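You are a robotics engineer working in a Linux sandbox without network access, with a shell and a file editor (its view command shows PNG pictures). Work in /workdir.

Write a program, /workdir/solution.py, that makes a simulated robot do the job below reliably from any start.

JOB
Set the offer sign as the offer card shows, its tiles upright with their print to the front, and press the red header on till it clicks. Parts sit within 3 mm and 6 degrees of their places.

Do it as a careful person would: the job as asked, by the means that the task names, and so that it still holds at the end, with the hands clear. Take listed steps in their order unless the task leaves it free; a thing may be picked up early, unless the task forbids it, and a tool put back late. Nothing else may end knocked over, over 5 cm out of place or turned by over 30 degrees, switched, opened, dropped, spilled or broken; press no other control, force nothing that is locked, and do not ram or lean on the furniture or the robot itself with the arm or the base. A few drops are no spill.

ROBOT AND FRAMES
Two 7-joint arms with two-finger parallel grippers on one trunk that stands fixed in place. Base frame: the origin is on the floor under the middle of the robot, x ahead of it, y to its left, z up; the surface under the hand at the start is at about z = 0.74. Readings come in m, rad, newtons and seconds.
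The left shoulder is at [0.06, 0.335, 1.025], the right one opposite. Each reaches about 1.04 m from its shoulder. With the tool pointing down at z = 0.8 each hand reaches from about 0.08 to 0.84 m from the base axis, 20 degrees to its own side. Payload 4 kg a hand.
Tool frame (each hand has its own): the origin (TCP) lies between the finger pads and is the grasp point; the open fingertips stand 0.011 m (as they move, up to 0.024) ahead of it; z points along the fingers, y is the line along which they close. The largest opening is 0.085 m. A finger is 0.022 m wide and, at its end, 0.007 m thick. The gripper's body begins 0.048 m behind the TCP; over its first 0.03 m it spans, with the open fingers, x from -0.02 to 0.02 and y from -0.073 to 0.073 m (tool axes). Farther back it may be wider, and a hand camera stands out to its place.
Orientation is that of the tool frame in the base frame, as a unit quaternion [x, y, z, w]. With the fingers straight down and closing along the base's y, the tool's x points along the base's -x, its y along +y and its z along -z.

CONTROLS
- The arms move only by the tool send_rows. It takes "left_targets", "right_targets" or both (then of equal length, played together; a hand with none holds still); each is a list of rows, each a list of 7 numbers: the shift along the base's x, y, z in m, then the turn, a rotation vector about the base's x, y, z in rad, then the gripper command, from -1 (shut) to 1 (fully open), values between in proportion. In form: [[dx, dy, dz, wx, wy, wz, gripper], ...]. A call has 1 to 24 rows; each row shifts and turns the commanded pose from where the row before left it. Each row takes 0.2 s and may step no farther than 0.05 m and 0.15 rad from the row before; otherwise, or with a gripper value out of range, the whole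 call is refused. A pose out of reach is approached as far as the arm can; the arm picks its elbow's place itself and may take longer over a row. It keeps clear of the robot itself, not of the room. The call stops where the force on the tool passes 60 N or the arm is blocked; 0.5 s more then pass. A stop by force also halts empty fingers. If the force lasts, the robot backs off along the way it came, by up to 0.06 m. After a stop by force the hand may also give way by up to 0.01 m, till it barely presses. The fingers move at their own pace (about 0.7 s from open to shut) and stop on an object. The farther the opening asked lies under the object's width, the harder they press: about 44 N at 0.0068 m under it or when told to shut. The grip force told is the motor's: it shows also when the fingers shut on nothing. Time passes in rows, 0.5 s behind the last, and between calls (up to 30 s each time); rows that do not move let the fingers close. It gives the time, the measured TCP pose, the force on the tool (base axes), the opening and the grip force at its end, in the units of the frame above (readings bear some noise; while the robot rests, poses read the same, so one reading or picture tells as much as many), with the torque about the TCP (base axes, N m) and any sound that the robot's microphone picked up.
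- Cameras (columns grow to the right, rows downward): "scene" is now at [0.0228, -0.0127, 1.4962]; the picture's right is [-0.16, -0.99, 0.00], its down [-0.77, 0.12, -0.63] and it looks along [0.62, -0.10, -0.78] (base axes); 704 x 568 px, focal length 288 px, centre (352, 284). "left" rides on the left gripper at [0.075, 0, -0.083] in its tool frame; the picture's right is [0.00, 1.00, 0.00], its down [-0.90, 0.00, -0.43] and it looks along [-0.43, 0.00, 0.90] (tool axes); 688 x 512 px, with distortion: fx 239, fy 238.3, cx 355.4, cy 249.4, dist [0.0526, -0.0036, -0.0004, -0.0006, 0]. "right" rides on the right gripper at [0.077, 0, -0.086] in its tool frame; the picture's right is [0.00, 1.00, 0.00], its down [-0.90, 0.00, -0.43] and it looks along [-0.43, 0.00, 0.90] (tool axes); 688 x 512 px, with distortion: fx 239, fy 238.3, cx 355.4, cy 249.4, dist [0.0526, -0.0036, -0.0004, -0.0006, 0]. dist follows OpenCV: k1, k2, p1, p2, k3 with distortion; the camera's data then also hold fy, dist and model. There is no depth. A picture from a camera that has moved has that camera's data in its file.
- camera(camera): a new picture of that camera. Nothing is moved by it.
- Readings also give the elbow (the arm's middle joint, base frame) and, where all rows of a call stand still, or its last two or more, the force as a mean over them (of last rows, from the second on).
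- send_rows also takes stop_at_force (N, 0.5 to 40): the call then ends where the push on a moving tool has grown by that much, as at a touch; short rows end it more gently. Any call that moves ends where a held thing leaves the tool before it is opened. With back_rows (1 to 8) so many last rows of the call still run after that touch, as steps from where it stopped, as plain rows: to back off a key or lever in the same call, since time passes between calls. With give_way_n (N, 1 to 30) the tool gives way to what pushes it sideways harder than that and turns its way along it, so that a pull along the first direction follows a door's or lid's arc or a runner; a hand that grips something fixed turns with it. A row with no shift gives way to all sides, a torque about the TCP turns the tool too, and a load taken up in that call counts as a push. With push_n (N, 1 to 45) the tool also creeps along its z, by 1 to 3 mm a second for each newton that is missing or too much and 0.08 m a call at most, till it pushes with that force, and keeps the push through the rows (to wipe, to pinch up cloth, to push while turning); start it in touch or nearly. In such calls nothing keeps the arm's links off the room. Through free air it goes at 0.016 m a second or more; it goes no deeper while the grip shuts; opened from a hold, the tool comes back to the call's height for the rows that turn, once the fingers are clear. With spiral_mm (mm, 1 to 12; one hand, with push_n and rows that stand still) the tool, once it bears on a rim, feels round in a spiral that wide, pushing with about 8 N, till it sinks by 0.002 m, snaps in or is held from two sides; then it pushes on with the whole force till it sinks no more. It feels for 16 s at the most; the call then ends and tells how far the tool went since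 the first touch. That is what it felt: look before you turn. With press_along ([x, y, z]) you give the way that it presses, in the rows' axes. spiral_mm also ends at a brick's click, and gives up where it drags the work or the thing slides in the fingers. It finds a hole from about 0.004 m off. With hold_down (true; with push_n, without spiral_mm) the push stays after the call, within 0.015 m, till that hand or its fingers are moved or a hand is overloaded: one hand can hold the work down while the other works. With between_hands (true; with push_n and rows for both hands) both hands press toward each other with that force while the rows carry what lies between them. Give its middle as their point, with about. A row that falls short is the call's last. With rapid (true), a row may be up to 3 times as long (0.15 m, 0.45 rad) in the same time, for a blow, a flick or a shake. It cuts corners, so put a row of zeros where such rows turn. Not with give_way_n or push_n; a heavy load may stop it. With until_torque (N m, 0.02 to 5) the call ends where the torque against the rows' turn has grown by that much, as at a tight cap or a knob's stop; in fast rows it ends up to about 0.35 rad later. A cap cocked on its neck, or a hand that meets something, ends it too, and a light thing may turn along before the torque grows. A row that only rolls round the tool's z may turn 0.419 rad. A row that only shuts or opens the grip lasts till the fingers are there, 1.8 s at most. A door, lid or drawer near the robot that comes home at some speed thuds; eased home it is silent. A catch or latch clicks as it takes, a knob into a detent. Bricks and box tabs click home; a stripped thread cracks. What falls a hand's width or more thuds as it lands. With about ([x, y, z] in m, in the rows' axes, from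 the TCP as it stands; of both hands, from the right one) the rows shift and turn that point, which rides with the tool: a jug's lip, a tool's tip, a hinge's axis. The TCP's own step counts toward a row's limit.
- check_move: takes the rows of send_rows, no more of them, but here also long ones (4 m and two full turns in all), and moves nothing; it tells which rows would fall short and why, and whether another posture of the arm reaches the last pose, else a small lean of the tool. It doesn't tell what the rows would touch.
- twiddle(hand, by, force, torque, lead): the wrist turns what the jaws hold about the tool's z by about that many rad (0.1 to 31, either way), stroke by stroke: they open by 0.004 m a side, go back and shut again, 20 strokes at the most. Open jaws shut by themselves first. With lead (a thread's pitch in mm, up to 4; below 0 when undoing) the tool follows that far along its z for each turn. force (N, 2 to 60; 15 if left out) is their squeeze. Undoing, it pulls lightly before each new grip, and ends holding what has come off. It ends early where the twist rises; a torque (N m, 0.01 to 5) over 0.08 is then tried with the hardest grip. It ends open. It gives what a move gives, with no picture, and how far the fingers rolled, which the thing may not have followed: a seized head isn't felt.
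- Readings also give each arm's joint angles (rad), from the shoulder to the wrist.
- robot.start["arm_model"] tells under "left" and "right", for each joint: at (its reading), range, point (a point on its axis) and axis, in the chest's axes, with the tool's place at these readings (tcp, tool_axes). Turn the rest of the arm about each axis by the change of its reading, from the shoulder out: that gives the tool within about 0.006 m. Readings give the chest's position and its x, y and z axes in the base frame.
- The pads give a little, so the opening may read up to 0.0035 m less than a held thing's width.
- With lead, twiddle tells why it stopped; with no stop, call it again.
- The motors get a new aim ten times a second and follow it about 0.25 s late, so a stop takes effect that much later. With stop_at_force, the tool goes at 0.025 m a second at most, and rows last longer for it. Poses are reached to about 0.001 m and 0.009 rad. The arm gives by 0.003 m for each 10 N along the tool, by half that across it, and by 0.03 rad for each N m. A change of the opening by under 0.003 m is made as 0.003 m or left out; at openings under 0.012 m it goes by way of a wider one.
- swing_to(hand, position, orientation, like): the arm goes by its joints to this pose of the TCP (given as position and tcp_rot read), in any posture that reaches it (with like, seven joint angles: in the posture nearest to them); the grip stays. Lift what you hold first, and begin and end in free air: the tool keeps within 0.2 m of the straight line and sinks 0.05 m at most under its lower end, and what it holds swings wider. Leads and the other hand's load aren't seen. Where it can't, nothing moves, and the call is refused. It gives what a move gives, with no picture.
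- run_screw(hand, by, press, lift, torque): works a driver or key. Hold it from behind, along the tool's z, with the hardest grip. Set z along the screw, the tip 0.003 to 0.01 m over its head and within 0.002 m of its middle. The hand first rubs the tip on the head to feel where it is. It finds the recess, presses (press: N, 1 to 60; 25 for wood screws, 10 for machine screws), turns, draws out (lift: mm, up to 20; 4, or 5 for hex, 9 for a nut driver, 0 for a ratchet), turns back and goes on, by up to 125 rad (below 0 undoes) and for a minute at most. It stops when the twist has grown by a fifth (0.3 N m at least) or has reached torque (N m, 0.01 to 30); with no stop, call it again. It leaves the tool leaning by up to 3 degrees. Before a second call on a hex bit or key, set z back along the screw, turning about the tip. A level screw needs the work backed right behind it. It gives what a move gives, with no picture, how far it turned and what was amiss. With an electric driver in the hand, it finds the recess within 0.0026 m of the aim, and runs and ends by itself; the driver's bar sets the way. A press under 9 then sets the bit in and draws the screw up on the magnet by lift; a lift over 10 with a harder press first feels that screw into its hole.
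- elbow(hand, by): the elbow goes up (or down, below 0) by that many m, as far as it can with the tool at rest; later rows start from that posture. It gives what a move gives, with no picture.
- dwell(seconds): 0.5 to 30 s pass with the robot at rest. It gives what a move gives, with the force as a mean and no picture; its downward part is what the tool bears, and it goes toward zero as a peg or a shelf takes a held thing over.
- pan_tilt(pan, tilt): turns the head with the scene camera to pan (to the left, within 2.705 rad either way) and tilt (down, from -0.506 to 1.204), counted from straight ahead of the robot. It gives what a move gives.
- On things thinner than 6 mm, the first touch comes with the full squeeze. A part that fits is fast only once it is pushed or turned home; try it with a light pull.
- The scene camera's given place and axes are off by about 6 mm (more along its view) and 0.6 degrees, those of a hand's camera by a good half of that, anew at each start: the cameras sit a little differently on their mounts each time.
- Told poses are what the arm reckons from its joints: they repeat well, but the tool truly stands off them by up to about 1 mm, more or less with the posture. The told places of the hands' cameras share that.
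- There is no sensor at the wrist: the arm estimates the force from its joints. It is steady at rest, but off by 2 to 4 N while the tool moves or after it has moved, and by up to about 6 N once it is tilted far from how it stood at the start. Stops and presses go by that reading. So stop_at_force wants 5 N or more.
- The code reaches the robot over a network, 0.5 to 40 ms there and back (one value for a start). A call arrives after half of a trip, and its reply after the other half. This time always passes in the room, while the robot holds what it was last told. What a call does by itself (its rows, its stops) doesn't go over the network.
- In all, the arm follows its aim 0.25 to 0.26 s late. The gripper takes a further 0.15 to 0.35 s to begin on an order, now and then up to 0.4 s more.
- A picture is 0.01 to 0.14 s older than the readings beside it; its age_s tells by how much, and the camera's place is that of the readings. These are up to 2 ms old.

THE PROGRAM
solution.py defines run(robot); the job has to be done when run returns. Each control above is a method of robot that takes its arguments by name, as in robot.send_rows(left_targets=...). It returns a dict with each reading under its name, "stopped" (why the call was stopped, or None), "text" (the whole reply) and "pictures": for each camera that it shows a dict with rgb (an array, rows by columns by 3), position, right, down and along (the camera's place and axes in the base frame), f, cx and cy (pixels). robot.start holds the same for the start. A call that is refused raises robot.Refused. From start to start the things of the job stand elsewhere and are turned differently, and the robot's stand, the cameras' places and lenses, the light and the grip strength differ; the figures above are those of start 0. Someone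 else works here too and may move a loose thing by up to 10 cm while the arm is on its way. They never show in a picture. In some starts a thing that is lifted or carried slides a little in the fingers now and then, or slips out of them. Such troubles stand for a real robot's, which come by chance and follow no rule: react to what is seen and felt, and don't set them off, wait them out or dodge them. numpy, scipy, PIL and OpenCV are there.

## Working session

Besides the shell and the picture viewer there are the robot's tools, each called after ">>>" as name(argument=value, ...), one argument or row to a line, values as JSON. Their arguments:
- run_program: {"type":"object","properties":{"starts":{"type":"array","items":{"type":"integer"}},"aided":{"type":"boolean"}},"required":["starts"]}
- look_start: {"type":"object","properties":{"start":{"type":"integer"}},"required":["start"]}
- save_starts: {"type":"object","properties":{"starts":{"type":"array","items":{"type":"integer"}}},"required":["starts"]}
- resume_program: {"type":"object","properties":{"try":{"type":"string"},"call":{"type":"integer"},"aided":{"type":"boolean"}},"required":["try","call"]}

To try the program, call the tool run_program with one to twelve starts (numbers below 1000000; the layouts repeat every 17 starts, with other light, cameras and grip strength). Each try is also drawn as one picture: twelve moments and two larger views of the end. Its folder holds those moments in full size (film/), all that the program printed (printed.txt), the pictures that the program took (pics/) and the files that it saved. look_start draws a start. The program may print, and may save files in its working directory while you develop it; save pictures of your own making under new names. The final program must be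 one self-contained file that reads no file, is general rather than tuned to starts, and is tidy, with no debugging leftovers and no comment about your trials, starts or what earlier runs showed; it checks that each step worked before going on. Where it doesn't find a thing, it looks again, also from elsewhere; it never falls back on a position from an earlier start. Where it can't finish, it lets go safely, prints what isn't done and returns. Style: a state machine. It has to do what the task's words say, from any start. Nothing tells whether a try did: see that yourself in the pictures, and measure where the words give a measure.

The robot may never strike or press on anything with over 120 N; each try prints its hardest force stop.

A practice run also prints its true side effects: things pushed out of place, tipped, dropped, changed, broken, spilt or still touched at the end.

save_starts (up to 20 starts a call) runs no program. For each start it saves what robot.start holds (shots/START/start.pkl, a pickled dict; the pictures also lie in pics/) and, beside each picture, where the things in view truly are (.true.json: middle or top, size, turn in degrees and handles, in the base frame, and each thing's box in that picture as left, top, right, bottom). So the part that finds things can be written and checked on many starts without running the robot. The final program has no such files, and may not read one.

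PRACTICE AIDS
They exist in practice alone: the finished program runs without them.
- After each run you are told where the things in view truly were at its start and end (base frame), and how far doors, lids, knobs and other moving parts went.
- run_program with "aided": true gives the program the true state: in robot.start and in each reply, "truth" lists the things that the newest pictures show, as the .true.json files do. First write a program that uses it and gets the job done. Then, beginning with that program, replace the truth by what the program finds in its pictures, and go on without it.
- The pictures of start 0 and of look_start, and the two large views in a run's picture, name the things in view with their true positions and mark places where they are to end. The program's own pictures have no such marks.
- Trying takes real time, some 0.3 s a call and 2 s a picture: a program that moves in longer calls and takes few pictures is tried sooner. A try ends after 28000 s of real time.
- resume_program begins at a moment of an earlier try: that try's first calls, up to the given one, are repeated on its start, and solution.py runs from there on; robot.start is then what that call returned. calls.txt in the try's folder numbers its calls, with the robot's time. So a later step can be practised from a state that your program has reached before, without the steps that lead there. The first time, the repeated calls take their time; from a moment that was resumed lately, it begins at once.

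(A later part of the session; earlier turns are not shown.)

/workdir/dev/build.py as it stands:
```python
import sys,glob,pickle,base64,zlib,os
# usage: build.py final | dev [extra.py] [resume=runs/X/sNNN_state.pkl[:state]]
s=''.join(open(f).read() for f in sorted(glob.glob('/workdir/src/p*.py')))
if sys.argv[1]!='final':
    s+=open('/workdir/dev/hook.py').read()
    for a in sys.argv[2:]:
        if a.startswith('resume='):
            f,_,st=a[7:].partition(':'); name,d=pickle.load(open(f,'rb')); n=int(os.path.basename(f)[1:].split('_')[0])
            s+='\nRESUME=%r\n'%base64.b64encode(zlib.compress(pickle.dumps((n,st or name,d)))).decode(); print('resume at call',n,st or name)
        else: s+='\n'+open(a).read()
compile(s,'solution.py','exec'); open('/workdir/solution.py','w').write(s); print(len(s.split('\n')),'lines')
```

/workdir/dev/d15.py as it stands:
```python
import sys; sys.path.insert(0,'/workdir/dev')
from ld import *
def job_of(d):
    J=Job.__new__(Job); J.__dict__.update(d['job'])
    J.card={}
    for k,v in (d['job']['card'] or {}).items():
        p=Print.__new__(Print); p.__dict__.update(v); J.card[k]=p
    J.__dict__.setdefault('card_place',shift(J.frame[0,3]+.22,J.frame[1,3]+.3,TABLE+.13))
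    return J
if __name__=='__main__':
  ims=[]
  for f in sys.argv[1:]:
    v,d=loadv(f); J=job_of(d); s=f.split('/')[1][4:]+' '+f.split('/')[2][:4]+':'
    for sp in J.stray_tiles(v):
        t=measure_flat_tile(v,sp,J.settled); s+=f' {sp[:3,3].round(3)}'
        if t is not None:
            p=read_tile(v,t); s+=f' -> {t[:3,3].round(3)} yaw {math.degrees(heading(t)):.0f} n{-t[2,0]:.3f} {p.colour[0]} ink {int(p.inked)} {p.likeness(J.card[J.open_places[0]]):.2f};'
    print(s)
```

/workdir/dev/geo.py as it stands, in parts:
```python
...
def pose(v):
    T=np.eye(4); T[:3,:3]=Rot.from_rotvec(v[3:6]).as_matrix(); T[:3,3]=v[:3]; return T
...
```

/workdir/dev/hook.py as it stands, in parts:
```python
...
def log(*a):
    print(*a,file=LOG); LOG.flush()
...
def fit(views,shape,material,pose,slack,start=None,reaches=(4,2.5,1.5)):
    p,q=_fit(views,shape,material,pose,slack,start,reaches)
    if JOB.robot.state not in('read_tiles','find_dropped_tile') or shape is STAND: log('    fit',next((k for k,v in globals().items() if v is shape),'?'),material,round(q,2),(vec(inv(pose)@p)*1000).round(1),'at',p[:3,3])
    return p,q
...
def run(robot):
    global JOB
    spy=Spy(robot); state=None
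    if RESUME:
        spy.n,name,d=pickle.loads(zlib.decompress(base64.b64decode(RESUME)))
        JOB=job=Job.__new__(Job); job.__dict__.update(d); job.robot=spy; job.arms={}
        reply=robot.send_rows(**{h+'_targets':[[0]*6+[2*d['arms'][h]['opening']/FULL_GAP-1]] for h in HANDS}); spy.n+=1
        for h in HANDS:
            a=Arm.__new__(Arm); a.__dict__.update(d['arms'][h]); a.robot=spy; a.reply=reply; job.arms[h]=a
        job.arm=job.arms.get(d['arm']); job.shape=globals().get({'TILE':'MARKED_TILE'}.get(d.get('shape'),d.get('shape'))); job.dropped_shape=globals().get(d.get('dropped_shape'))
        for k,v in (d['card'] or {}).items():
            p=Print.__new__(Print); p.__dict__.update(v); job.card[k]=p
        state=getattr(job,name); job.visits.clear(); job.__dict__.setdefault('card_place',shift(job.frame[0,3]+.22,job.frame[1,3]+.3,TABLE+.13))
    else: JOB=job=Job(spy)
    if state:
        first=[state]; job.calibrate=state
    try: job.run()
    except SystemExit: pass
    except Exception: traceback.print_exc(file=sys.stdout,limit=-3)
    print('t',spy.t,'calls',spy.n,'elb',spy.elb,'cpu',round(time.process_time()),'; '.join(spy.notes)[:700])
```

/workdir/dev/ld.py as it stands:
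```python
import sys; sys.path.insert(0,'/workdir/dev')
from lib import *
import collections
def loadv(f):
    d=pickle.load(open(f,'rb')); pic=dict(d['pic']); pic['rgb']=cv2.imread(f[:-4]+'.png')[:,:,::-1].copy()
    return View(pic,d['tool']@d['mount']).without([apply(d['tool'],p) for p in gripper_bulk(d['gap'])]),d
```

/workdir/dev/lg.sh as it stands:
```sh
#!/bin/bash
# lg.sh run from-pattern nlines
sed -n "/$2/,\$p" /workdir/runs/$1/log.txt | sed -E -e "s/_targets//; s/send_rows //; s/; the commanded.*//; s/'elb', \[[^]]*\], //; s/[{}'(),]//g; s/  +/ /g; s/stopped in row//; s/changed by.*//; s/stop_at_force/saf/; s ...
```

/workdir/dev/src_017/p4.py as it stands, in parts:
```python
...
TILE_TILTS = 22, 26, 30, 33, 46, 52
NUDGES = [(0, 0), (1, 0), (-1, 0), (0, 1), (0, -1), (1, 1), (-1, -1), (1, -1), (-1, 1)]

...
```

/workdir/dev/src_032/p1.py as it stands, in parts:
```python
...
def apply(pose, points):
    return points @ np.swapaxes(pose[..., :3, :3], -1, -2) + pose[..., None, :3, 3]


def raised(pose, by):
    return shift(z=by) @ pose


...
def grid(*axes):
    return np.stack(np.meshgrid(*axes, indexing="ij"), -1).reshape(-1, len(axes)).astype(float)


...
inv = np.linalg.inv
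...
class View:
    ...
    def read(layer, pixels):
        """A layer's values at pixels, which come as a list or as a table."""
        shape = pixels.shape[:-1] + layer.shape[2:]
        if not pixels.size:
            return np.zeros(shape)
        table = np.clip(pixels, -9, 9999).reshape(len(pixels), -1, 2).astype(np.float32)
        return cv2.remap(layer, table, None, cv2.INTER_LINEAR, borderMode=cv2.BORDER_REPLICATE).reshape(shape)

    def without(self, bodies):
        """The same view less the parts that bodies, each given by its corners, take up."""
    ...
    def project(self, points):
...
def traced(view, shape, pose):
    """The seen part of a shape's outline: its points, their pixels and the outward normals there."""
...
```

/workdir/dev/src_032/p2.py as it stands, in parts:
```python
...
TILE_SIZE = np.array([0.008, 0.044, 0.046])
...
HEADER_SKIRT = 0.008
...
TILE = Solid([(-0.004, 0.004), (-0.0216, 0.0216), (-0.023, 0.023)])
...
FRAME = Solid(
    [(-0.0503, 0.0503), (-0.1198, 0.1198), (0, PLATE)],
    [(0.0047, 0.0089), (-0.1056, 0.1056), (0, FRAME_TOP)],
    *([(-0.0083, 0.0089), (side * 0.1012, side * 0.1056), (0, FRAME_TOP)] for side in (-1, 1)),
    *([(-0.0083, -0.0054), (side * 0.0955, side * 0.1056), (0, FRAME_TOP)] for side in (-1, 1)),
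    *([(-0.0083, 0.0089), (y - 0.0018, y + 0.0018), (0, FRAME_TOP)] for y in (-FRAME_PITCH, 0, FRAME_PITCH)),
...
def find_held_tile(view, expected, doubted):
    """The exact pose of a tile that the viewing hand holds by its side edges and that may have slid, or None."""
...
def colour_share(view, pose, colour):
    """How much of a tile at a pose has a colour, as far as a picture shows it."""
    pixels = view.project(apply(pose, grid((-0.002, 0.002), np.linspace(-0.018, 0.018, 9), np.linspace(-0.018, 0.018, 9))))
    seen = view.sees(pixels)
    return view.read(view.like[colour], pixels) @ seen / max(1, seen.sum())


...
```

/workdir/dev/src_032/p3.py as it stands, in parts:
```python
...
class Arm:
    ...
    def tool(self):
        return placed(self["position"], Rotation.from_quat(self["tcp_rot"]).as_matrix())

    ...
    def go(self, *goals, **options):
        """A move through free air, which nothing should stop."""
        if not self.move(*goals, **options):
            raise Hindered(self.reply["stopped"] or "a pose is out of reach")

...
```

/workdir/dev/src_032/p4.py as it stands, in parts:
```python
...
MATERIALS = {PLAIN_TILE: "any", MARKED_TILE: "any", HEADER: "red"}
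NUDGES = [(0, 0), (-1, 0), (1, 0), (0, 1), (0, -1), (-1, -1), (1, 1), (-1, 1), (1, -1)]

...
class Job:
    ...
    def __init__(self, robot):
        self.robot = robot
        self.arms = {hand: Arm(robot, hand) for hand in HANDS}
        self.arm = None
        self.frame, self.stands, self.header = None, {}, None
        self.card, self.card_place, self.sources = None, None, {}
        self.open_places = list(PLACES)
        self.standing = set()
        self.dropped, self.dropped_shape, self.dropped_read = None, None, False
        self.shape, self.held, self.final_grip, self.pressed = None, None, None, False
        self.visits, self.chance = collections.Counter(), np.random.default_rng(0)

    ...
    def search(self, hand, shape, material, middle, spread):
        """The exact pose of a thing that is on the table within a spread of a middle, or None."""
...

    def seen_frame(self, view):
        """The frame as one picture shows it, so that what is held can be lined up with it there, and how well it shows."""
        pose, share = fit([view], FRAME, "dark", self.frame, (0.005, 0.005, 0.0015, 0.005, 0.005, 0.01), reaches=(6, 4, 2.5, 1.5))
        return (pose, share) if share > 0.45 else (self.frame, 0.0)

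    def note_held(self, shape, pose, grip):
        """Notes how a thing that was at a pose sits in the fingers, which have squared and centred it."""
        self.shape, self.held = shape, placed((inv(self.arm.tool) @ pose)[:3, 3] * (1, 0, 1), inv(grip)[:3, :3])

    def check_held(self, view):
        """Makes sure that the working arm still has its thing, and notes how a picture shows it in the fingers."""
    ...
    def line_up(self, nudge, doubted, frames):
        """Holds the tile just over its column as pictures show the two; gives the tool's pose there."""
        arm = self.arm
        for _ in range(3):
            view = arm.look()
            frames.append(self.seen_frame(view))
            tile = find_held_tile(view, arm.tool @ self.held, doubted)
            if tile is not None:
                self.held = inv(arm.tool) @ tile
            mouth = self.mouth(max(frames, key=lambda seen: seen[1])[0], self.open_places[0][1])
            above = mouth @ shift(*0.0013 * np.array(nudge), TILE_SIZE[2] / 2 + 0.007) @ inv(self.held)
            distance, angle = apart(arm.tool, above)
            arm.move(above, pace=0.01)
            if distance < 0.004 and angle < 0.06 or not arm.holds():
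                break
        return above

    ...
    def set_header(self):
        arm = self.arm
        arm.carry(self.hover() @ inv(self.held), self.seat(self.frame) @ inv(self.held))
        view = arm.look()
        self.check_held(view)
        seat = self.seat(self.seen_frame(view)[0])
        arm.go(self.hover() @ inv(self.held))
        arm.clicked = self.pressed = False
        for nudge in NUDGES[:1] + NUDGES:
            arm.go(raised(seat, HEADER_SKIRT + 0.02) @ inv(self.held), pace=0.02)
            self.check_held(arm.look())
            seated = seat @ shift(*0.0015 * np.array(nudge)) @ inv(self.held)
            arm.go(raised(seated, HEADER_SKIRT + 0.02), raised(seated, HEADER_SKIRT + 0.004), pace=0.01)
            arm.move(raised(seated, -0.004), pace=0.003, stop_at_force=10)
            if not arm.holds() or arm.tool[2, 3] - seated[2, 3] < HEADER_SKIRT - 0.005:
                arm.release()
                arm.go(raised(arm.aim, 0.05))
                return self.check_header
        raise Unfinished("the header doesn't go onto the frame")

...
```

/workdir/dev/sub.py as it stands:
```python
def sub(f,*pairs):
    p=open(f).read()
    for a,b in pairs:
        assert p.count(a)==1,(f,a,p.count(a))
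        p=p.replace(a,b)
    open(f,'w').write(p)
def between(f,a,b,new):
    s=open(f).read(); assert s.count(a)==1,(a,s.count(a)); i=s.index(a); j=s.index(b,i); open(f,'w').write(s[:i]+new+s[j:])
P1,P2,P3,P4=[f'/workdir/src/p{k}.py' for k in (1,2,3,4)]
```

View /workdir/pics/a.png

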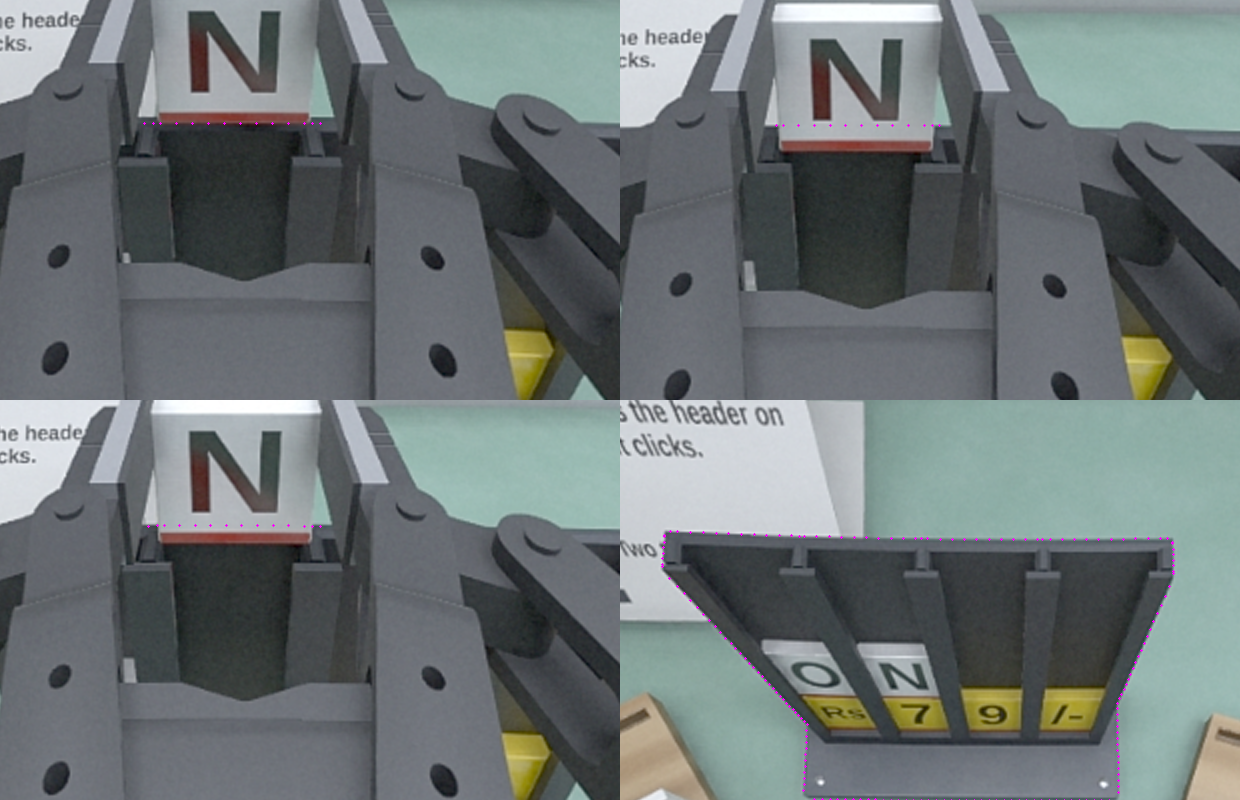

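```bash
cd /workdir && python3 - <<'E'
import sys; sys.path.insert(0,'dev')
from sub import *
sub(P2,('''    """How much of a tile at a pose has a colour, as far as a picture shows it."""
    pixels = view.project(apply(pose, grid((-0.002, 0.002), np.linspace(-0.018, 0.018, 9), np.linspace(-0.018, 0.018, 9))))
''','''    """How much of a tile's upper side, which is lit best, has a colour, as far as a picture shows it."""
    up, spans = np.abs(pose[2, :3]).argmax(), list(np.outer((0.002, 0.018, 0.018), np.linspace(-1, 1, 9)))
    spans[up] = [np.sign(pose[2, up]) * TILE_SIZE[up] / 2]
    pixels = view.project(apply(pose, grid(*spans)))
'''))
E
cat > dev/d44.py <<'E'
import glob,re,numpy as np,pickle
for run in sorted(glob.glob('runs/022_*')+glob.glob('runs/03[12]_*')):
    L=open(run+'/log.txt').read().split('\n'); out={}; look=None
    for l in L:
        m=re.search(r'look v\d+_(\w+)_([lr])$',l)
        if m: look=(m[1],m[2])
        m=re.search(r'fit FRAME dark ([\d.]+) .* at \[(.*)\]',l)
        if m and look and float(m[1])>.7:
            p=np.array(m[2].split(),float); t=np.array([round((p[0]-.67)/.05)*.05+.67,round((p[1]+.01)/.05)*.05-.01,.74]); out.setdefault(look,[]).append((p-t)*1000)
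    print(run[5:],*[f"{k[0][:4]}{k[1]} {np.median(v,0)[0]:.1f},{np.median(v,0)[1]:.1f}" for k,v in sorted(out.items()) if k[0] in('survey','check_tile','insert_tile','set_header')],sep=' | ')
E
python3 dev/d44.py; dev/lg.sh 032_start44 "STATE set_header" 44
```

```text
022_start34 | checl 0.1,0.2 | checr 0.3,-0.6 | insel -0.3,0.0 | inser -0.3,-0.7 | set_r -0.7,-1.2 | survr -0.6,-0.3
022_start35 | checl 1.2,0.4 | checr 1.4,0.8 | insel 0.6,0.3 | inser 1.2,1.0 | set_r 0.0,1.6 | survr 1.1,1.2
022_start36 | checl 0.6,0.3 | checr 1.0,0.0 | insel 0.4,0.3 | inser 0.5,0.2 | set_r -0.1,1.2 | survr 0.7,0.0
022_start37 | checl 0.4,1.2 | checr 1.2,-0.4 | insel -0.2,0.9 | inser 1.0,-0.1 | set_r 0.8,0.2 | survr 0.8,0.2
022_start38 | checl 0.3,0.3 | checr 0.7,1.1 | insel -0.0,0.4 | inser 0.5,1.5 | survr 0.2,1.9
022_start39 | checl 1.1,0.4 | checr -1.3,1.0 | insel 0.7,0.4 | inser -1.4,0.8 | survr -1.3,0.8
022_start40 | checl -0.9,1.6 | checr -0.6,-0.1 | insel -1.6,0.7 | inser -0.9,1.0 | survl -2.3,1.4
022_start41 | checl 1.0,0.1 | checr 1.2,0.0 | insel 0.8,0.2 | inser 0.7,-0.2 | set_r 1.0,0.2 | survr 0.1,-0.2
022_start42 | checl -0.1,-0.5 | checr -0.0,-0.9 | insel -0.7,-0.8 | inser -1.2,-0.5 | set_r -1.9,0.3 | survr -0.8,-0.1
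022_start44 | checl 0.8,1.0 | checr 0.5,-0.1 | insel 0.5,0.8 | inser 0.3,0.1 | set_r -1.4,0.5 | survr 0.5,0.1
031_start34 | checl 0.2,0.3 | checr -0.4,-0.8 | insel 0.1,0.2 | inser -0.5,-0.3 | survr -1.0,-0.5
031_start35 | checl 1.4,0.0 | checr 1.5,0.9 | insel 0.9,0.4 | inser 1.2,0.7 | set_r -2.3,0.2 | survr 1.2,1.5
031_start38 | checl 0.1,0.3 | checr 0.7,1.3 | insel 0.5,1.3 | inser 0.3,1.5 | survr 0.2,2.3
031_start39 | checl 1.0,0.7 | checr -1.2,1.2 | insel 0.9,0.2 | inser -1.4,1.2 | survr -1.7,1.0
031_start42 | checl -0.1,-0.4 | checr 0.2,-0.9 | insel -0.6,-0.7 | inser -1.0,-0.5 | set_r -1.8,-0.1 | survr -1.3,-0.7
031_start44 | checl 0.8,0.7 | checr 0.8,0.1 | insel 0.5,0.9 | inser 0.2,0.3 | survr 0.3,-0.5
032_start34 | checl -0.0,0.1 | checr 0.1,-0.4 | insel -0.2,0.3 | inser -0.4,-0.6 | survr -0.9,-0.6
032_start38 | checl 0.2,0.3 | checr 0.4,1.4 | insel -0.0,0.5 | inser 0.4,1.4 | set_r -0.3,0.5 | survr 0.3,1.7
032_start39 | checl 1.2,0.4 | checr -1.3,0.8 | insel 1.0,0.5 | inser -1.3,1.2 | set_r -1.3,2.1 | survr -1.0,1.2
032_start44 | checl 1.0,1.1 | checr 0.6,-0.1 | insel 0.6,0.9 | inser 0.4,0.1 | set_l 0.1,-0.3 | survr 0.2,-0.7
STATE set_header after call 626 t 1210.7 open 0
 #627 left: 3 t 1211.8 l [0.5696 -0.0283 0.9674] F [-0.8 0.4 -1.1] gap 0.026 [2.4 -1.1 -1.6] 
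 #628 look v628_set_header_l
 fit HEADER red 0.97 [ 0. 0.4 1. 6. -2.1 0.3] at [ 0.5695 -0.0596 0.9546]
 fit FRAME dark 1.0 [-0.1 0.4 -0.3 -1.8 0.6 0.8] at [ 0.6701 -0.0603 0.7397]
 #629 left: 1 t 1212.7 l [0.5698 -0.0294 0.9656] F [-0.3 0.8 -0.8] gap 0.026 [2.4 -1.1 -1.6] 
 #630 left: 5 t 1214.4 l [0.6697 -0.0278 0.9656] F [-0.1 -0.2 -0.5] gap 0.026 [2.4 -1.3 -1.7] 
 #631 look v631_set_header_l
 fit HEADER red 0.97 [-0.2 -0.4 3.5 40.7 -2.2 2.1] at [ 0.6695 -0.0596 0.9565]
 #632 left: 3 t 1215.6 l [0.6705 -0.0277 0.9447] F [-0.4 1.7 -1.0] gap 0.026 [2.4 -1.3 -1.6] 
 #633 left: 6 saf: 10 t 1217.5 l [0.67 -0.028 0.9377] F [0.1 1.3 0.6] gap 0.026 [2.4 -1.3 -1.6]  6  the force on the tool 
 #634 left: 2 t 1218.3 l [0.6701 -0.0279 0.9606] F [-0.1 -0.6 -1.5] gap 0.026 [2.4 -1.3 -1.6] 
 #635 look v635_set_header_l
 fit HEADER red 0.98 [ 0.1 -0.3 -1.8 26.7 2.2 -0.1] at [ 0.6698 -0.0604 0.9511]
 #636 left: 3 t 1219.6 l [0.6701 -0.0269 0.9459] F [1.1 -0.2 -0.6] gap 0.026 [2.3 -1.3 -1.6] 
 #637 left: 6 saf: 10 t 1221.5 l [0.6704 -0.027 0.9374] F [-1.2 1.6 -1.3] gap 0.026 [2.3 -1.2 -1.6]  6  the force on the tool 
 #638 left: 2 t 1222.4 l [0.6696 -0.0273 0.9614] F [-0.1 0.2 -1.6] gap 0.026 [2.3 -1.3 -1.6] 
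 #639 look v639_set_header_l
 fit HEADER red 0.98 [ 0.1 -0.9 -0.8 38. 2.3 -0.3] at [ 0.6694 -0.0609 0.9521]
 #640 left: 3 t 1223.7 l [0.669 -0.0267 0.9468] F [0.6 -1.8 2.1] gap 0.026 [2.3 -1.3 -1.5] 
 #641 left: 6 saf: 10 t 1225.7 l [0.6695 -0.0258 0.9372] F [2.4 -1.8 0.7] gap 0.026 [2.3 -1.2 -1.5]  6  the force on the tool 
 #642 left: 2 t 1226.6 l [0.6679 -0.0262 0.9609] F [0.3 -0.5 -1.7] gap 0.026 [2.3 -1.3 -1.6] 
 #643 look v643_set_header_l
 fit HEADER red 0.98 [ 0. -0.5 -2.5 24.4 2.4 -2.9] at [ 0.6675 -0.0606 0.9502]
 #644 left: 3 t 1227.8 l [0.6702 -0.0262 0.946] F [0.3 -0.1 -1.5] gap 0.026 [2.3 -1.3 -1.5] 
 #645 left: 6 saf: 10 t 1229.5 l [0.6702 -0.0261 0.937] F [-1.5 -0.1 5.4] gap 0.026 [2.3 -1.2 -1.5] 
 #646 left: 1 t 1231.2 l [0.67 -0.0261 0.937] F [-0.4 -1.2 -1.0] gap 0.0464 [2.3 -1.2 -1.5] 
 #647 left: 2 t 1232.1 l [0.6699 -0.026 0.981] F [0.4 0.6 -1.6] gap 0.0464 [2.3 -1.3 -1.6] 
STATE check_header after call 647 t 1232.1 open 0
 #648 left: 5 t 1234.4 l [0.5597 -0.0255 1.0487] F [0.3 0.6 -2.1] gap 0.0464 [2.3 -1.2 -1.6] 
 #649 swing_to t 1241.3 l [0.4904 -0.0209 1.0493] F [-0.3 -2.0 -1.4] gap 0.0464 [0.6 0.9 -1.2] 
 #650 left: 3 t 1242.4 l [0.4902 -0.021 0.9896] F [-0.1 -1.2 -1.9] gap 0.0464 [0.7 0.8 -1.3] 
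 #651 look v651_check_header_l
 fit FRAME dark 0.68 [ 0.5 1.7 0.4 2.9 -0. 0.4] at [ 0.6706 -0.059 0.7404]
 fit HEADER red 0.98 [ -0.1 0.3 -0.3 -8.9 -24.7 -4.3] at [ 0.6714 -0.0596 0.9236]
STATE press_header after call 651 t 1242.4 open 0
 #652 swing_to t 1245.7 l [0.6656 -0.0609 0.9903] F [-1.4 -1.7 -1.3] gap 0.0464 [0.5 0.9 -1.0] 
 #653 left: 2 t 1247.2 l [0.6656 -0.061 0.9905] F [-1.4 -1.6 -1.4] gap 0.0 [0.5 0.9 -1.0] 
 #654 left: 7 saf: 8 t 1249.4 l [0.6661 -0.0611 0.9715] F [-0.5 0.0 -0.1] gap 0.0 [0.5 0.8 -1.0]  7  the force on the tool 
 #655 left: 1 t 1250.1 l [0.6661 -0.0613 0.9715] F [-1.2 0.2 2.4] gap 0.0 [0.5 0.9 -1.0] 
 #656 left: 1 t 1250.8 l [0.6662 -0.0613 0.9714] F [-2.2 1.1 5.4] gap 0.0 [0.5 0.9 -1.0] 
 #657 left: 1 t 1251.5 l [0.6661 -0.0612 0.9713] F [-1.2 1.2 8.2] gap 0.0 [0.5 0.8 -1.0] 
 #658 left: 1 t 1252.2 l [0.6663 -0.0612 0.9713] F [-4.1 2.3 11.8] gap 0.0 [0.5 0.8 -1.0] 
 #659 left: 1 t 1252.9 l [0.6661 -0.0611 0.9712] F [-3.2 2.4 14.2] gap 0.0 [0.5 0.8 -1.0] 
```

```bash
cd /workdir && python3 - <<'E'
import sys; sys.path.insert(0,'dev')
from sub import *
between(P4,'    def seen_frame(','    def note_held','''    def seen_frame(self, view):
        """The frame as the working hand's picture shows it, or as that hand last saw it well; and how well it shows.

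        As each arm reckons its pose a little differently, what it holds is lined up with what it sees itself."""
        pose, share = fit([view], FRAME, "dark", self.frame, (0.005, 0.005, 0.0015, 0.005, 0.005, 0.01), reaches=(6, 4, 2.5, 1.5))
        if share > 0.85:
            self.frames[self.arm.hand] = pose
        return (pose, share) if share > 0.45 else (self.frames.get(self.arm.hand, self.frame), 0.0)

''')
sub(P4,('self.frame, self.stands, self.header = None, {}, None','self.frame, self.frames, self.stands, self.header = None, {}, {}, None'),
('''            frames.append(self.seen_frame(view))
            tile = find_held_tile(view, arm.tool @ self.held, doubted)
            if tile is not None:
                self.held = inv(arm.tool) @ tile
''','''            tile = find_held_tile(view, arm.tool @ self.held, doubted)
            if tile is not None:
                self.held = inv(arm.tool) @ tile
            frames.insert(0, self.seen_frame(view.without([apply(arm.tool @ self.held, 1.25 * TILE.corners[0])])))
'''),
('''        for nudge in NUDGES[:1] + NUDGES:
            arm.go(raised(seat,''','''        for count, nudge in enumerate(NUDGES[:1] + NUDGES):
            arm.go(raised(seat,'''),
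('arm.tool[2, 3] - seated[2, 3] < HEADER_SKIRT - 0.005:','arm.tool[2, 3] - seated[2, 3] < 0.003 + 0.0005 * count:'))
E
sed -i "s/job.visits.clear();/job.visits.clear(); job.__dict__.setdefault('frames',{});/" dev/hook.py
sed -i "s/    J.card={}/    J.card={}; J.__dict__.setdefault('frames',{}); J.arm=type('A',(),{'hand':d['hand']})/" dev/d15.py
cat > dev/d45.py <<'E'
import sys; sys.path.insert(0,'/workdir/dev')
from d15 import *
for run in sys.argv[1:]:
  for f in sorted(glob.glob(f'runs/{run}/v*insert_tile*.pkl')):
    d=pickle.load(open(f,'rb'))
    if abs(d['tool'][2,2])>.3: continue
    v,d=loadv(f); J=job_of(d); t=find_held_tile(v,d['tool']@J.held,False); t=d['tool']@J.held if t is None else t
    w=v.without([apply(t,1.25*TILE.corners[0])]); F,s=J.seen_frame(w); G,q=J.seen_frame(v)
    print(f[5:21],d['hand'][0],J.open_places[0],len(traced(w,FRAME,J.frame)[0]),'masked %.2f'%s,F[:3,3].round(4),'plain %.2f'%q,G[:3,3].round(4))
E
python3 dev/d45.py 032_start39 032_start44 032_start38
```

```text
032_start39/v147 r (0, 2) 0 masked 0.00 [ 0.769  -0.0588  0.74  ] plain 0.79 [ 0.7696 -0.0588  0.74  ]
032_start39/v149 r (0, 2) 19 masked 0.00 [ 0.769  -0.0588  0.74  ] plain 0.00 [ 0.769  -0.0588  0.74  ]
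032_start39/v253 l (0, 3) 42 masked 0.00 [ 0.769  -0.0588  0.74  ] plain 0.00 [ 0.769  -0.0588  0.74  ]
032_start39/v255 l (0, 3) 44 masked 0.00 [ 0.769  -0.0588  0.74  ] plain 0.00 [ 0.769  -0.0588  0.74  ]
032_start39/v259 l (0, 3) 50 masked 0.86 [ 0.771  -0.0598  0.7349] plain 0.66 [ 0.7706 -0.0596  0.7348]
032_start39/v261 l (0, 3) 54 masked 0.00 [ 0.769  -0.0588  0.74  ] plain 0.00 [ 0.769  -0.0588  0.74  ]
032_start39/v265 l (0, 3) 60 masked 0.00 [ 0.769  -0.0588  0.74  ] plain 0.00 [ 0.769  -0.0588  0.74  ]
032_start39/v269 l (0, 3) 51 masked 0.00 [ 0.769  -0.0588  0.74  ] plain 0.00 [ 0.769  -0.0588  0.74  ]
032_start39/v394 l (1, 1) 6 masked 0.00 [ 0.769  -0.0588  0.74  ] plain 0.59 [ 0.7685 -0.0588  0.74  ]
032_start39/v396 l (1, 1) 17 masked 0.53 [ 0.7647 -0.0569  0.7394] plain 0.00 [ 0.769  -0.0588  0.74  ]
032_start39/v400 l (1, 1) 16 masked 0.00 [ 0.769  -0.0588  0.74  ] plain 0.52 [ 0.7667 -0.0565  0.7396]
032_start39/v404 l (1, 1) 16 masked 0.00 [ 0.769  -0.0588  0.74  ] plain 0.00 [ 0.769  -0.0588  0.74  ]
032_start39/v408 l (1, 1) 16 masked 0.00 [ 0.769  -0.0588  0.74  ] plain 0.00 [ 0.769  -0.0588  0.74  ]
032_start39/v410 l (1, 1) 17 masked 0.61 [ 0.7659 -0.0565  0.7396] plain 0.00 [ 0.769  -0.0588  0.74  ]
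032_start39/v448 r (1, 1) 0 masked 0.00 [ 0.769  -0.0588  0.74  ] plain 1.00 [ 0.7715 -0.0588  0.7402]
032_start39/v450 r (1, 1) 20 masked 0.00 [ 0.769  -0.0588  0.74  ] plain 0.48 [ 0.7663 -0.0571  0.7396]
032_start39/v454 r (1, 1) 8 masked 0.00 [ 0.769  -0.0588  0.74  ] plain 0.73 [ 0.7651 -0.0588  0.7397]
032_start39/v641 r (2, 1) 0 masked 0.00 [ 0.769  -0.0588  0.74  ] plain 0.86 [ 0.7687 -0.0588  0.74  ]
032_start39/v643 r (2, 1) 19 masked 0.00 [ 0.769  -0.0588  0.74  ] plain 0.00 [ 0.769  -0.0588  0.74  ]
032_start39/v647 r (2, 1) 13 masked 0.00 [ 0.769  -0.0588  0.74  ] plain 0.00 [ 0.769  -0.0588  0.74  ]
032_start39/v651 r (2, 1) 10 masked 0.00 [ 0.769  -0.0588  0.74  ] plain 0.00 [ 0.769  -0.0588  0.74  ]
032_start39/v655 r (2, 1) 16 masked 0.00 [ 0.769  -0.0588  0.74  ] plain 0.00 [ 0.769  -0.0588  0.74  ]
032_start44/v150 l (0, 2) 18 masked 0.94 [ 0.6713 -0.059   0.7402] plain 0.97 [ 0.6712 -0.059   0.7402]
032_start44/v152 l (0, 2) 21 masked 1.00 [ 0.6713 -0.0589  0.7407] plain 0.72 [ 0.6712 -0.0589  0.7407]
032_start44/v277 r (1, 1) 0 masked 0.00 [ 0.6702 -0.0607  0.74  ] plain 0.71 [ 0.6687 -0.0607  0.7399]
032_start44/v279 r (1, 1) 7 masked 0.00 [ 0.6702 -0.0607  0.74  ] plain 0.48 [ 0.6712 -0.0604  0.74  ]
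032_start44/v283 r (1, 1) 0 masked 0.00 [ 0.6702 -0.0607  0.74  ] plain 0.00 [ 0.6702 -0.0607  0.74  ]
032_start44/v287 r (1, 1) 0 masked 0.00 [ 0.6702 -0.0607  0.74  ] plain 0.00 [ 0.6702 -0.0607  0.74  ]
032_start44/v291 r (1, 1) 0 masked 0.00 [ 0.6702 -0.0607  0.74  ] plain 0.00 [ 0.6702 -0.0607  0.74  ]
032_start44/v370 r (1, 3) 69 masked 0.90 [ 0.67   -0.0596  0.7405] plain 0.92 [ 0.67   -0.0595  0.7404]
032_start44/v372 r (1, 3) 75 masked 0.85 [ 0.6703 -0.0598  0.74  ] plain 0.78 [ 0.6704 -0.0599  0.74  ]
032_start44/v376 r (1, 3) 74 masked 0.86 [ 0.6704 -0.0599  0.7403] plain 0.79 [ 0.6704 -0.0598  0.7402]
032_start44/v380 r (1, 3) 72 masked 0.91 [ 0.6706 -0.0598  0.74  ] plain 0.81 [ 0.6706 -0.0598  0.74  ]
032_start44/v384 r (1, 3) 74 masked 0.90 [ 0.6706 -0.0599  0.7401] plain 0.82 [ 0.6706 -0.0599  0.7401]
032_start44/v581 l (2, 3) 78 masked 0.90 [ 0.6708 -0.0592  0.7409] plain 0.92 [ 0.6708 -0.0592  0.7409]
032_start44/v583 l (2, 3) 82 masked 0.91 [ 0.6715 -0.0591  0.741 ] plain 0.83 [ 0.6715 -0.0591  0.741 ]
032_start38/v300 l (2, 0) 60 masked 1.00 [ 0.6707 -0.011   0.7415] plain 0.99 [ 0.6704 -0.0116  0.7412]
032_start38/v302 l (2, 0) 61 masked 0.94 [ 0.6721 -0.0098  0.7362] plain 0.78 [ 0.6726 -0.0093  0.7366]
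032_start38/v361 r (2, 1) 7 masked 0.00 [ 0.6703 -0.0083  0.74  ] plain 1.00 [ 0.6701 -0.0087  0.74  ]
032_start38/v363 r (2, 1) 21 masked 0.63 [ 0.6662 -0.005   0.7393] plain 0.73 [ 0.6686 -0.0048  0.7395]
032_start38/v365 r (2, 1) 21 masked 1.00 [ 0.6698 -0.0081  0.74  ] plain 0.65 [ 0.6686 -0.0082  0.7401]
032_start38/v420 r (2, 2) 0 masked 0.00 [ 0.6703 -0.0083  0.74  ] plain 1.00 [ 0.6715 -0.0083  0.7401]
032_start38/v422 r (2, 2) 19 masked 1.00 [ 0.6717 -0.0074  0.7402] plain 0.69 [ 0.6714 -0.0074  0.7402]
032_start38/v521 l (2, 3) 60 masked 0.71 [ 0.6707 -0.0105  0.741 ] plain 0.77 [ 0.6709 -0.0106  0.7411]
032_start38/v523 l (2, 3) 60 masked 0.86 [ 0.6709 -0.0105  0.7411] plain 0.75 [ 0.671  -0.0106  0.7411]
```

```bash
cd /workdir && python3 - <<'E'
import sys; sys.path.insert(0,'dev')
from sub import *
sub(P4,('''            frames.insert(0, self.seen_frame(view.without([apply(arm.tool @ self.held, 1.25 * TILE.corners[0])])))
''','''            frames.append(self.seen_frame(view))
'''),
('NUDGES = [(0, 0), (-1, 0), (1, 0),','NUDGES = [(0, 0), (1, 0), (-1, 0),'))
between(P4,'    def seen_frame(','    def note_held','''    def seen_frame(self, view):
        """The frame as the working hand's picture shows it, and how well; else as that hand last saw it.

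        Each arm reckons its pose a little differently, so it goes by what it sees itself. A level hand hides the frame."""
        pose, share = fit([view], FRAME, "dark", self.frame, (0.005, 0.005, 0.0015, 0.005, 0.005, 0.01), reaches=(6, 4, 2.5, 1.5))
        if share < 0.45 or self.arm.tool[2, 2] > -0.3:
            return self.frames.get(self.arm.hand, self.frame), 0.0
        self.frames[self.arm.hand] = pose
        return pose, share

''')
E
python3 dev/build.py dev dev/x4.py
```

```text
1785 lines
```

>>> run_program(
  starts=[34,40,41,43],
)

```text
start 34: the program ran to its end; ended at 1206 s after 651 calls; force stops 0; side effects: none; picture: runs/033_start34/film.png
truly, at the start (base frame, m): letter n tile middle [0.535, 0.218, 0.769], turned -65.0 degrees; figure seven tile middle [0.565, 0.155, 0.769], turned -65.0 degrees; letter s tile middle [0.595, 0.092, 0.769], turned -65.0 degrees; stroke tile middle [0.612, 0.255, 0.769], turned -65.0 degrees; letter d tile middle [0.672, 0.129, 0.769], turned -65.0 degrees; letter l tile middle [0.688, 0.292, 0.769], turned -65.0 degrees; letter p tile middle [0.557, -0.287, 0.769], turned -114.0 degrees; letter y tile middle [0.528, -0.35, 0.769], turned -114.0 degrees; rupee tile middle [0.499, -0.414, 0.769], turned -114.0 degrees; letter i tile middle [0.634, -0.322, 0.769], turned -114.0 degrees; figure nine tile middle [0.605, -0.386, 0.769], turned -114.0 degrees; letter o tile middle [0.576, -0.449, 0.769], turned -114.0 degrees; red sign header middle [0.505, -0.072, 0.759], turned -63.0 degrees
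truly, at the end (base frame, m): letter n tile middle [0.67, -0.084, 0.831], turned -90.0 degrees; figure seven tile middle [0.67, -0.085, 0.785], turned -90.0 degrees; letter s tile middle [0.67, -0.187, 0.877], turned -90.0 degrees; stroke tile middle [0.67, -0.186, 0.785], turned -90.0 degrees; letter d tile middle [0.67, -0.034, 0.877], turned -90.0 degrees; letter l tile middle [0.67, -0.135, 0.831], turned -90.0 degrees; letter p tile middle [0.671, -0.136, 0.877], turned -90.0 degrees; letter y tile middle [0.67, -0.186, 0.831], turned -90.0 degrees; rupee tile middle [0.67, -0.033, 0.785], turned -90.0 degrees; letter i tile middle [0.67, -0.084, 0.877], turned -90.0 degrees; figure nine tile middle [0.671, -0.135, 0.785], turned -90.0 degrees; letter o tile middle [0.67, -0.033, 0.831], turned -90.0 degrees; red sign header middle [0.67, -0.11, 0.925], turned -90.0 degrees; figure six tile middle [0.642, 0.192, 0.769], turned -65.0 degrees; tile stand middle [0.605, -0.386, 0.748], turned -114.0 degrees; tile stand middle [0.642, 0.192, 0.748], turned -65.0 degrees
The sign is set and the header is on.
t 1206.5 calls 649 elb 0.3259 cpu 44 #99 carry_tile: thud; DROP3; #100 REC; pick; #138 REC; shift; #139 REC; again recover/9; #143 recover: the force on; again recover/9; pick; #248 carry_tile: thud; DROP6; #249 REC; pick; shift; #318 pick_dropped_tile: the force on; pick; drag; pick; #379 carry_tile: thud; DROP7; #380 REC; #413 carry_tile: thud; DROP8; #414 REC; pick; #457 refused; #457 refused; shift; #484 pick_dropped_tile: the force on; pick; drag; pick; #642 press_header: snap

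start 40: the program ran to its end; ended at 1418 s after 780 calls; force stops 0; side effects: none; picture: runs/033_start40/film.png
truly, at the start (base frame, m): letter n tile middle [0.578, 0.383, 0.769], turned -99.0 degrees; figure seven tile middle [0.567, 0.314, 0.769], turned -99.0 degrees; letter s tile middle [0.556, 0.245, 0.769], turned -99.0 degrees; stroke tile middle [0.662, 0.37, 0.769], turned -99.0 degrees; letter d tile middle [0.64, 0.232, 0.769], turned -99.0 degrees; letter l tile middle [0.746, 0.357, 0.769], turned -99.0 degrees; letter p tile middle [0.638, -0.169, 0.769], turned -88.0 degrees; letter y tile middle [0.641, -0.239, 0.769], turned -88.0 degrees; rupee tile middle [0.644, -0.309, 0.769], turned -88.0 degrees; letter i tile middle [0.723, -0.166, 0.769], turned -88.0 degrees; figure nine tile middle [0.726, -0.236, 0.769], turned -88.0 degrees; letter o tile middle [0.729, -0.306, 0.769], turned -88.0 degrees; red sign header middle [0.538, 0.025, 0.759], turned -68.0 degrees
truly, at the end (base frame, m): letter n tile middle [0.67, 0.065, 0.831], turned -90.0 degrees; figure seven tile middle [0.67, 0.066, 0.785], turned -90.0 degrees; letter s tile middle [0.67, -0.037, 0.877], turned -90.0 degrees; stroke tile middle [0.67, -0.037, 0.785], turned -90.0 degrees; letter d tile middle [0.67, 0.117, 0.877], turned -90.0 degrees; letter l tile middle [0.67, 0.014, 0.831], turned -90.0 degrees; letter p tile middle [0.671, 0.015, 0.877], turned -90.0 degrees; letter y tile middle [0.67, -0.037, 0.831], turned -90.0 degrees; rupee tile middle [0.67, 0.117, 0.785], turned -90.0 degrees; letter i tile middle [0.67, 0.065, 0.877], turned -90.0 degrees; figure nine tile middle [0.67, 0.014, 0.785], turned -90.0 degrees; letter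 o tile middle [0.67, 0.117, 0.831], turned -90.0 degrees; red sign header middle [0.67, 0.04, 0.925], turned -90.0 degrees; figure six tile middle [0.652, 0.301, 0.769], turned -99.0 degrees; tile stand middle [0.652, 0.301, 0.748], turned -99.0 degrees; red bumper middle [0.57, -0.49, 0.751], turned -90.0 degrees
The sign is set and the header is on.
t 1417.7 calls 780 elb 0.398 cpu 51 #39 carry_tile: thud; DROP0; #40 REC; pick; drag; #77 REC; again recover/12; pick; shift; pick; #189 carry_tile: thud; DROP2; #190 REC; pick; shift; pick; #284 carry_tile: the held thi; #284 REC; pick; #330 insert_tile: the force on; #334 insert_tile: the force on; #393 carry_tile: thud; DROP6; #394 REC; pick; turn; shift; pick; #571 carry_tile: thud; DROP10; #572 REC; pick; shift; pick; turn; shift; pick; #695 insert_tile: the force on; #699 insert_tile: the force on; #773 press_header: snap

start 41: the program ran to its end; ended at 220 s after 122 calls; force stops 0; side effects: offer nine is still touched; picture: runs/033_start41/film.png
truly, at the start (base frame, m): letter n tile middle [0.529, 0.329, 0.769], turned -100.0 degrees; figure seven tile middle [0.517, 0.26, 0.769], turned -100.0 degrees; letter s tile middle [0.505, 0.191, 0.769], turned -100.0 degrees; stroke tile middle [0.613, 0.314, 0.769], turned -100.0 degrees; letter d tile middle [0.588, 0.176, 0.769], turned -100.0 degrees; letter l tile middle [0.697, 0.299, 0.769], turned -100.0 degrees; letter p tile middle [0.539, -0.294, 0.769], turned -56.0 degrees; letter y tile middle [0.578, -0.352, 0.769], turned -56.0 degrees; rupee tile middle [0.617, -0.41, 0.769], turned -56.0 degrees; letter i tile middle [0.61, -0.247, 0.769], turned -56.0 degrees; figure nine tile middle [0.649, -0.305, 0.769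], turned -56.0 degrees; letter o tile middle [0.687, -0.363, 0.769], turned -56.0 degrees; red sign header middle [0.563, -0.013, 0.759], turned -97.0 degrees; figure six tile middle [0.601, 0.245, 0.769], turned -100.0 degrees; tile stand middle [0.601, 0.245, 0.748], turned -100.0 degrees
truly, at the end (base frame, m): letter n tile middle [0.529, 0.329, 0.769], turned -100.0 degrees; figure seven tile middle [0.72, 0.015, 0.785], turned -90.0 degrees; letter s tile middle [0.505, 0.191, 0.769], turned -100.0 degrees; stroke tile middle [0.613, 0.314, 0.769], turned -100.0 degrees; letter d tile middle [0.588, 0.176, 0.769], turned -100.0 degrees; letter l tile middle [0.697, 0.299, 0.769], turned -100.0 degrees; letter p tile middle [0.539, -0.294, 0.769], turned -56.0 degrees; letter y tile middle [0.578, -0.352, 0.769], turned -56.0 degrees; rupee tile middle [0.72, 0.066, 0.785], turned -90.0 degrees; letter i tile middle [0.61, -0.247, 0.769], turned -56.0 degrees; figure nine tile middle [0.54, -0.011, 0.969], turned 180.0 degrees; letter o tile middle [0.687, -0.363, 0.769], turned -56.0 degrees; red sign header middle [0.566, -0.025, 0.759], turned -100.0 degrees; figure six tile middle [0.601, 0.245, 0.769], turned -100.0 degrees; figure one tile middle [0.719, -0.258, 0.769], turned -56.0 degrees; tile stand middle [0.601, 0.245, 0.748], turned -100.0 degrees
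Not done: 10 of the tiles and the header couldn't be set (the step 'recover' keeps failing).
t 220.0 calls 122 elb 0.334 cpu 11 #85 insert_tile: the force on; #89 insert_tile: the force on; #93 insert_tile: the force on; #97 insert_tile: the force on; #101 REC; shift; #102 REC; #105 REC; again recover/10; #106 REC; again recover/10; #109 REC; again recover/10; #110 REC; again recover/10; #113 REC; again recover/10; #114 REC; again recover/10; #117 REC; again recover/10

start 43: the program ran to its end; ended at 1273 s after 707 calls; force stops 0; side effects: none; picture: runs/033_start43/film.png
truly, at the start (base frame, m): letter n tile middle [0.599, 0.282, 0.769], turned -113.0 degrees; figure seven tile middle [0.571, 0.218, 0.769], turned -113.0 degrees; letter s tile middle [0.544, 0.154, 0.769], turned -113.0 degrees; stroke tile middle [0.677, 0.249, 0.769], turned -113.0 degrees; letter d tile middle [0.622, 0.12, 0.769], turned -113.0 degrees; letter l tile middle [0.755, 0.215, 0.769], turned -113.0 degrees; letter p tile middle [0.58, -0.28, 0.769], turned -107.0 degrees; letter y tile middle [0.561, -0.347, 0.769], turned -107.0 degrees; rupee tile middle [0.541, -0.414, 0.769], turned -107.0 degrees; letter i tile middle [0.662, -0.304, 0.769], turned -107.0 degrees; figure nine tile middle [0.642, -0.371, 0.769], turned -107.0 degrees; letter o tile middle [0.622, -0.438, 0.769], turned -107.0 degrees; red sign header middle [0.557, -0.078, 0.759], turned -72.0 degrees
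truly, at the end (base frame, m): letter n tile middle [0.72, -0.084, 0.831], turned -90.0 degrees; figure seven tile middle [0.721, -0.084, 0.785], turned -90.0 degrees; letter s tile middle [0.72, -0.187, 0.877], turned -90.0 degrees; stroke tile middle [0.72, -0.186, 0.785], turned -90.0 degrees; letter d tile middle [0.72, -0.033, 0.877], turned -90.0 degrees; letter l tile middle [0.72, -0.135, 0.831], turned -90.0 degrees; letter p tile middle [0.72, -0.135, 0.877], turned -90.0 degrees; letter y tile middle [0.72, -0.187, 0.831], turned -90.0 degrees; rupee tile middle [0.72, -0.033, 0.785], turned -90.0 degrees; letter i tile middle [0.72, -0.084, 0.877], turned -90.0 degrees; figure nine tile middle [0.72, -0.135, 0.785], turned -90.0 degrees; letter o tile middle [0.72, -0.032, 0.831], turned -90.0 degrees; red sign header middle [0.72, -0.11, 0.925], turned -90.0 degrees; figure six tile middle [0.649, 0.185, 0.769], turned -113.0 degrees; tile stand middle [0.649, 0.185, 0.748], turned -113.0 degrees; tile stand middle [0.642, -0.371, 0.748], turned -107.0 degrees
The sign is set and the header is on.
t 1273.0 calls 701 elb 0.3318 cpu 38 DROP0; #40 REC; pick; #84 refused; #189 carry_tile: thud; DROP5; #190 REC; pick; #242 refused; #263 carry_tile: thud; DROP6; #264 REC; pick; shift; pick; #345 refused; #368 carry_tile: thud; DROP7; #369 REC; pick; #424 refused; shift; pick; turn; #473 shift_tile: thud; #473 REC; shift; again recover/5; pick; turn; #527 refused; shift; pick; #662 refused; #694 press_header: snap
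```

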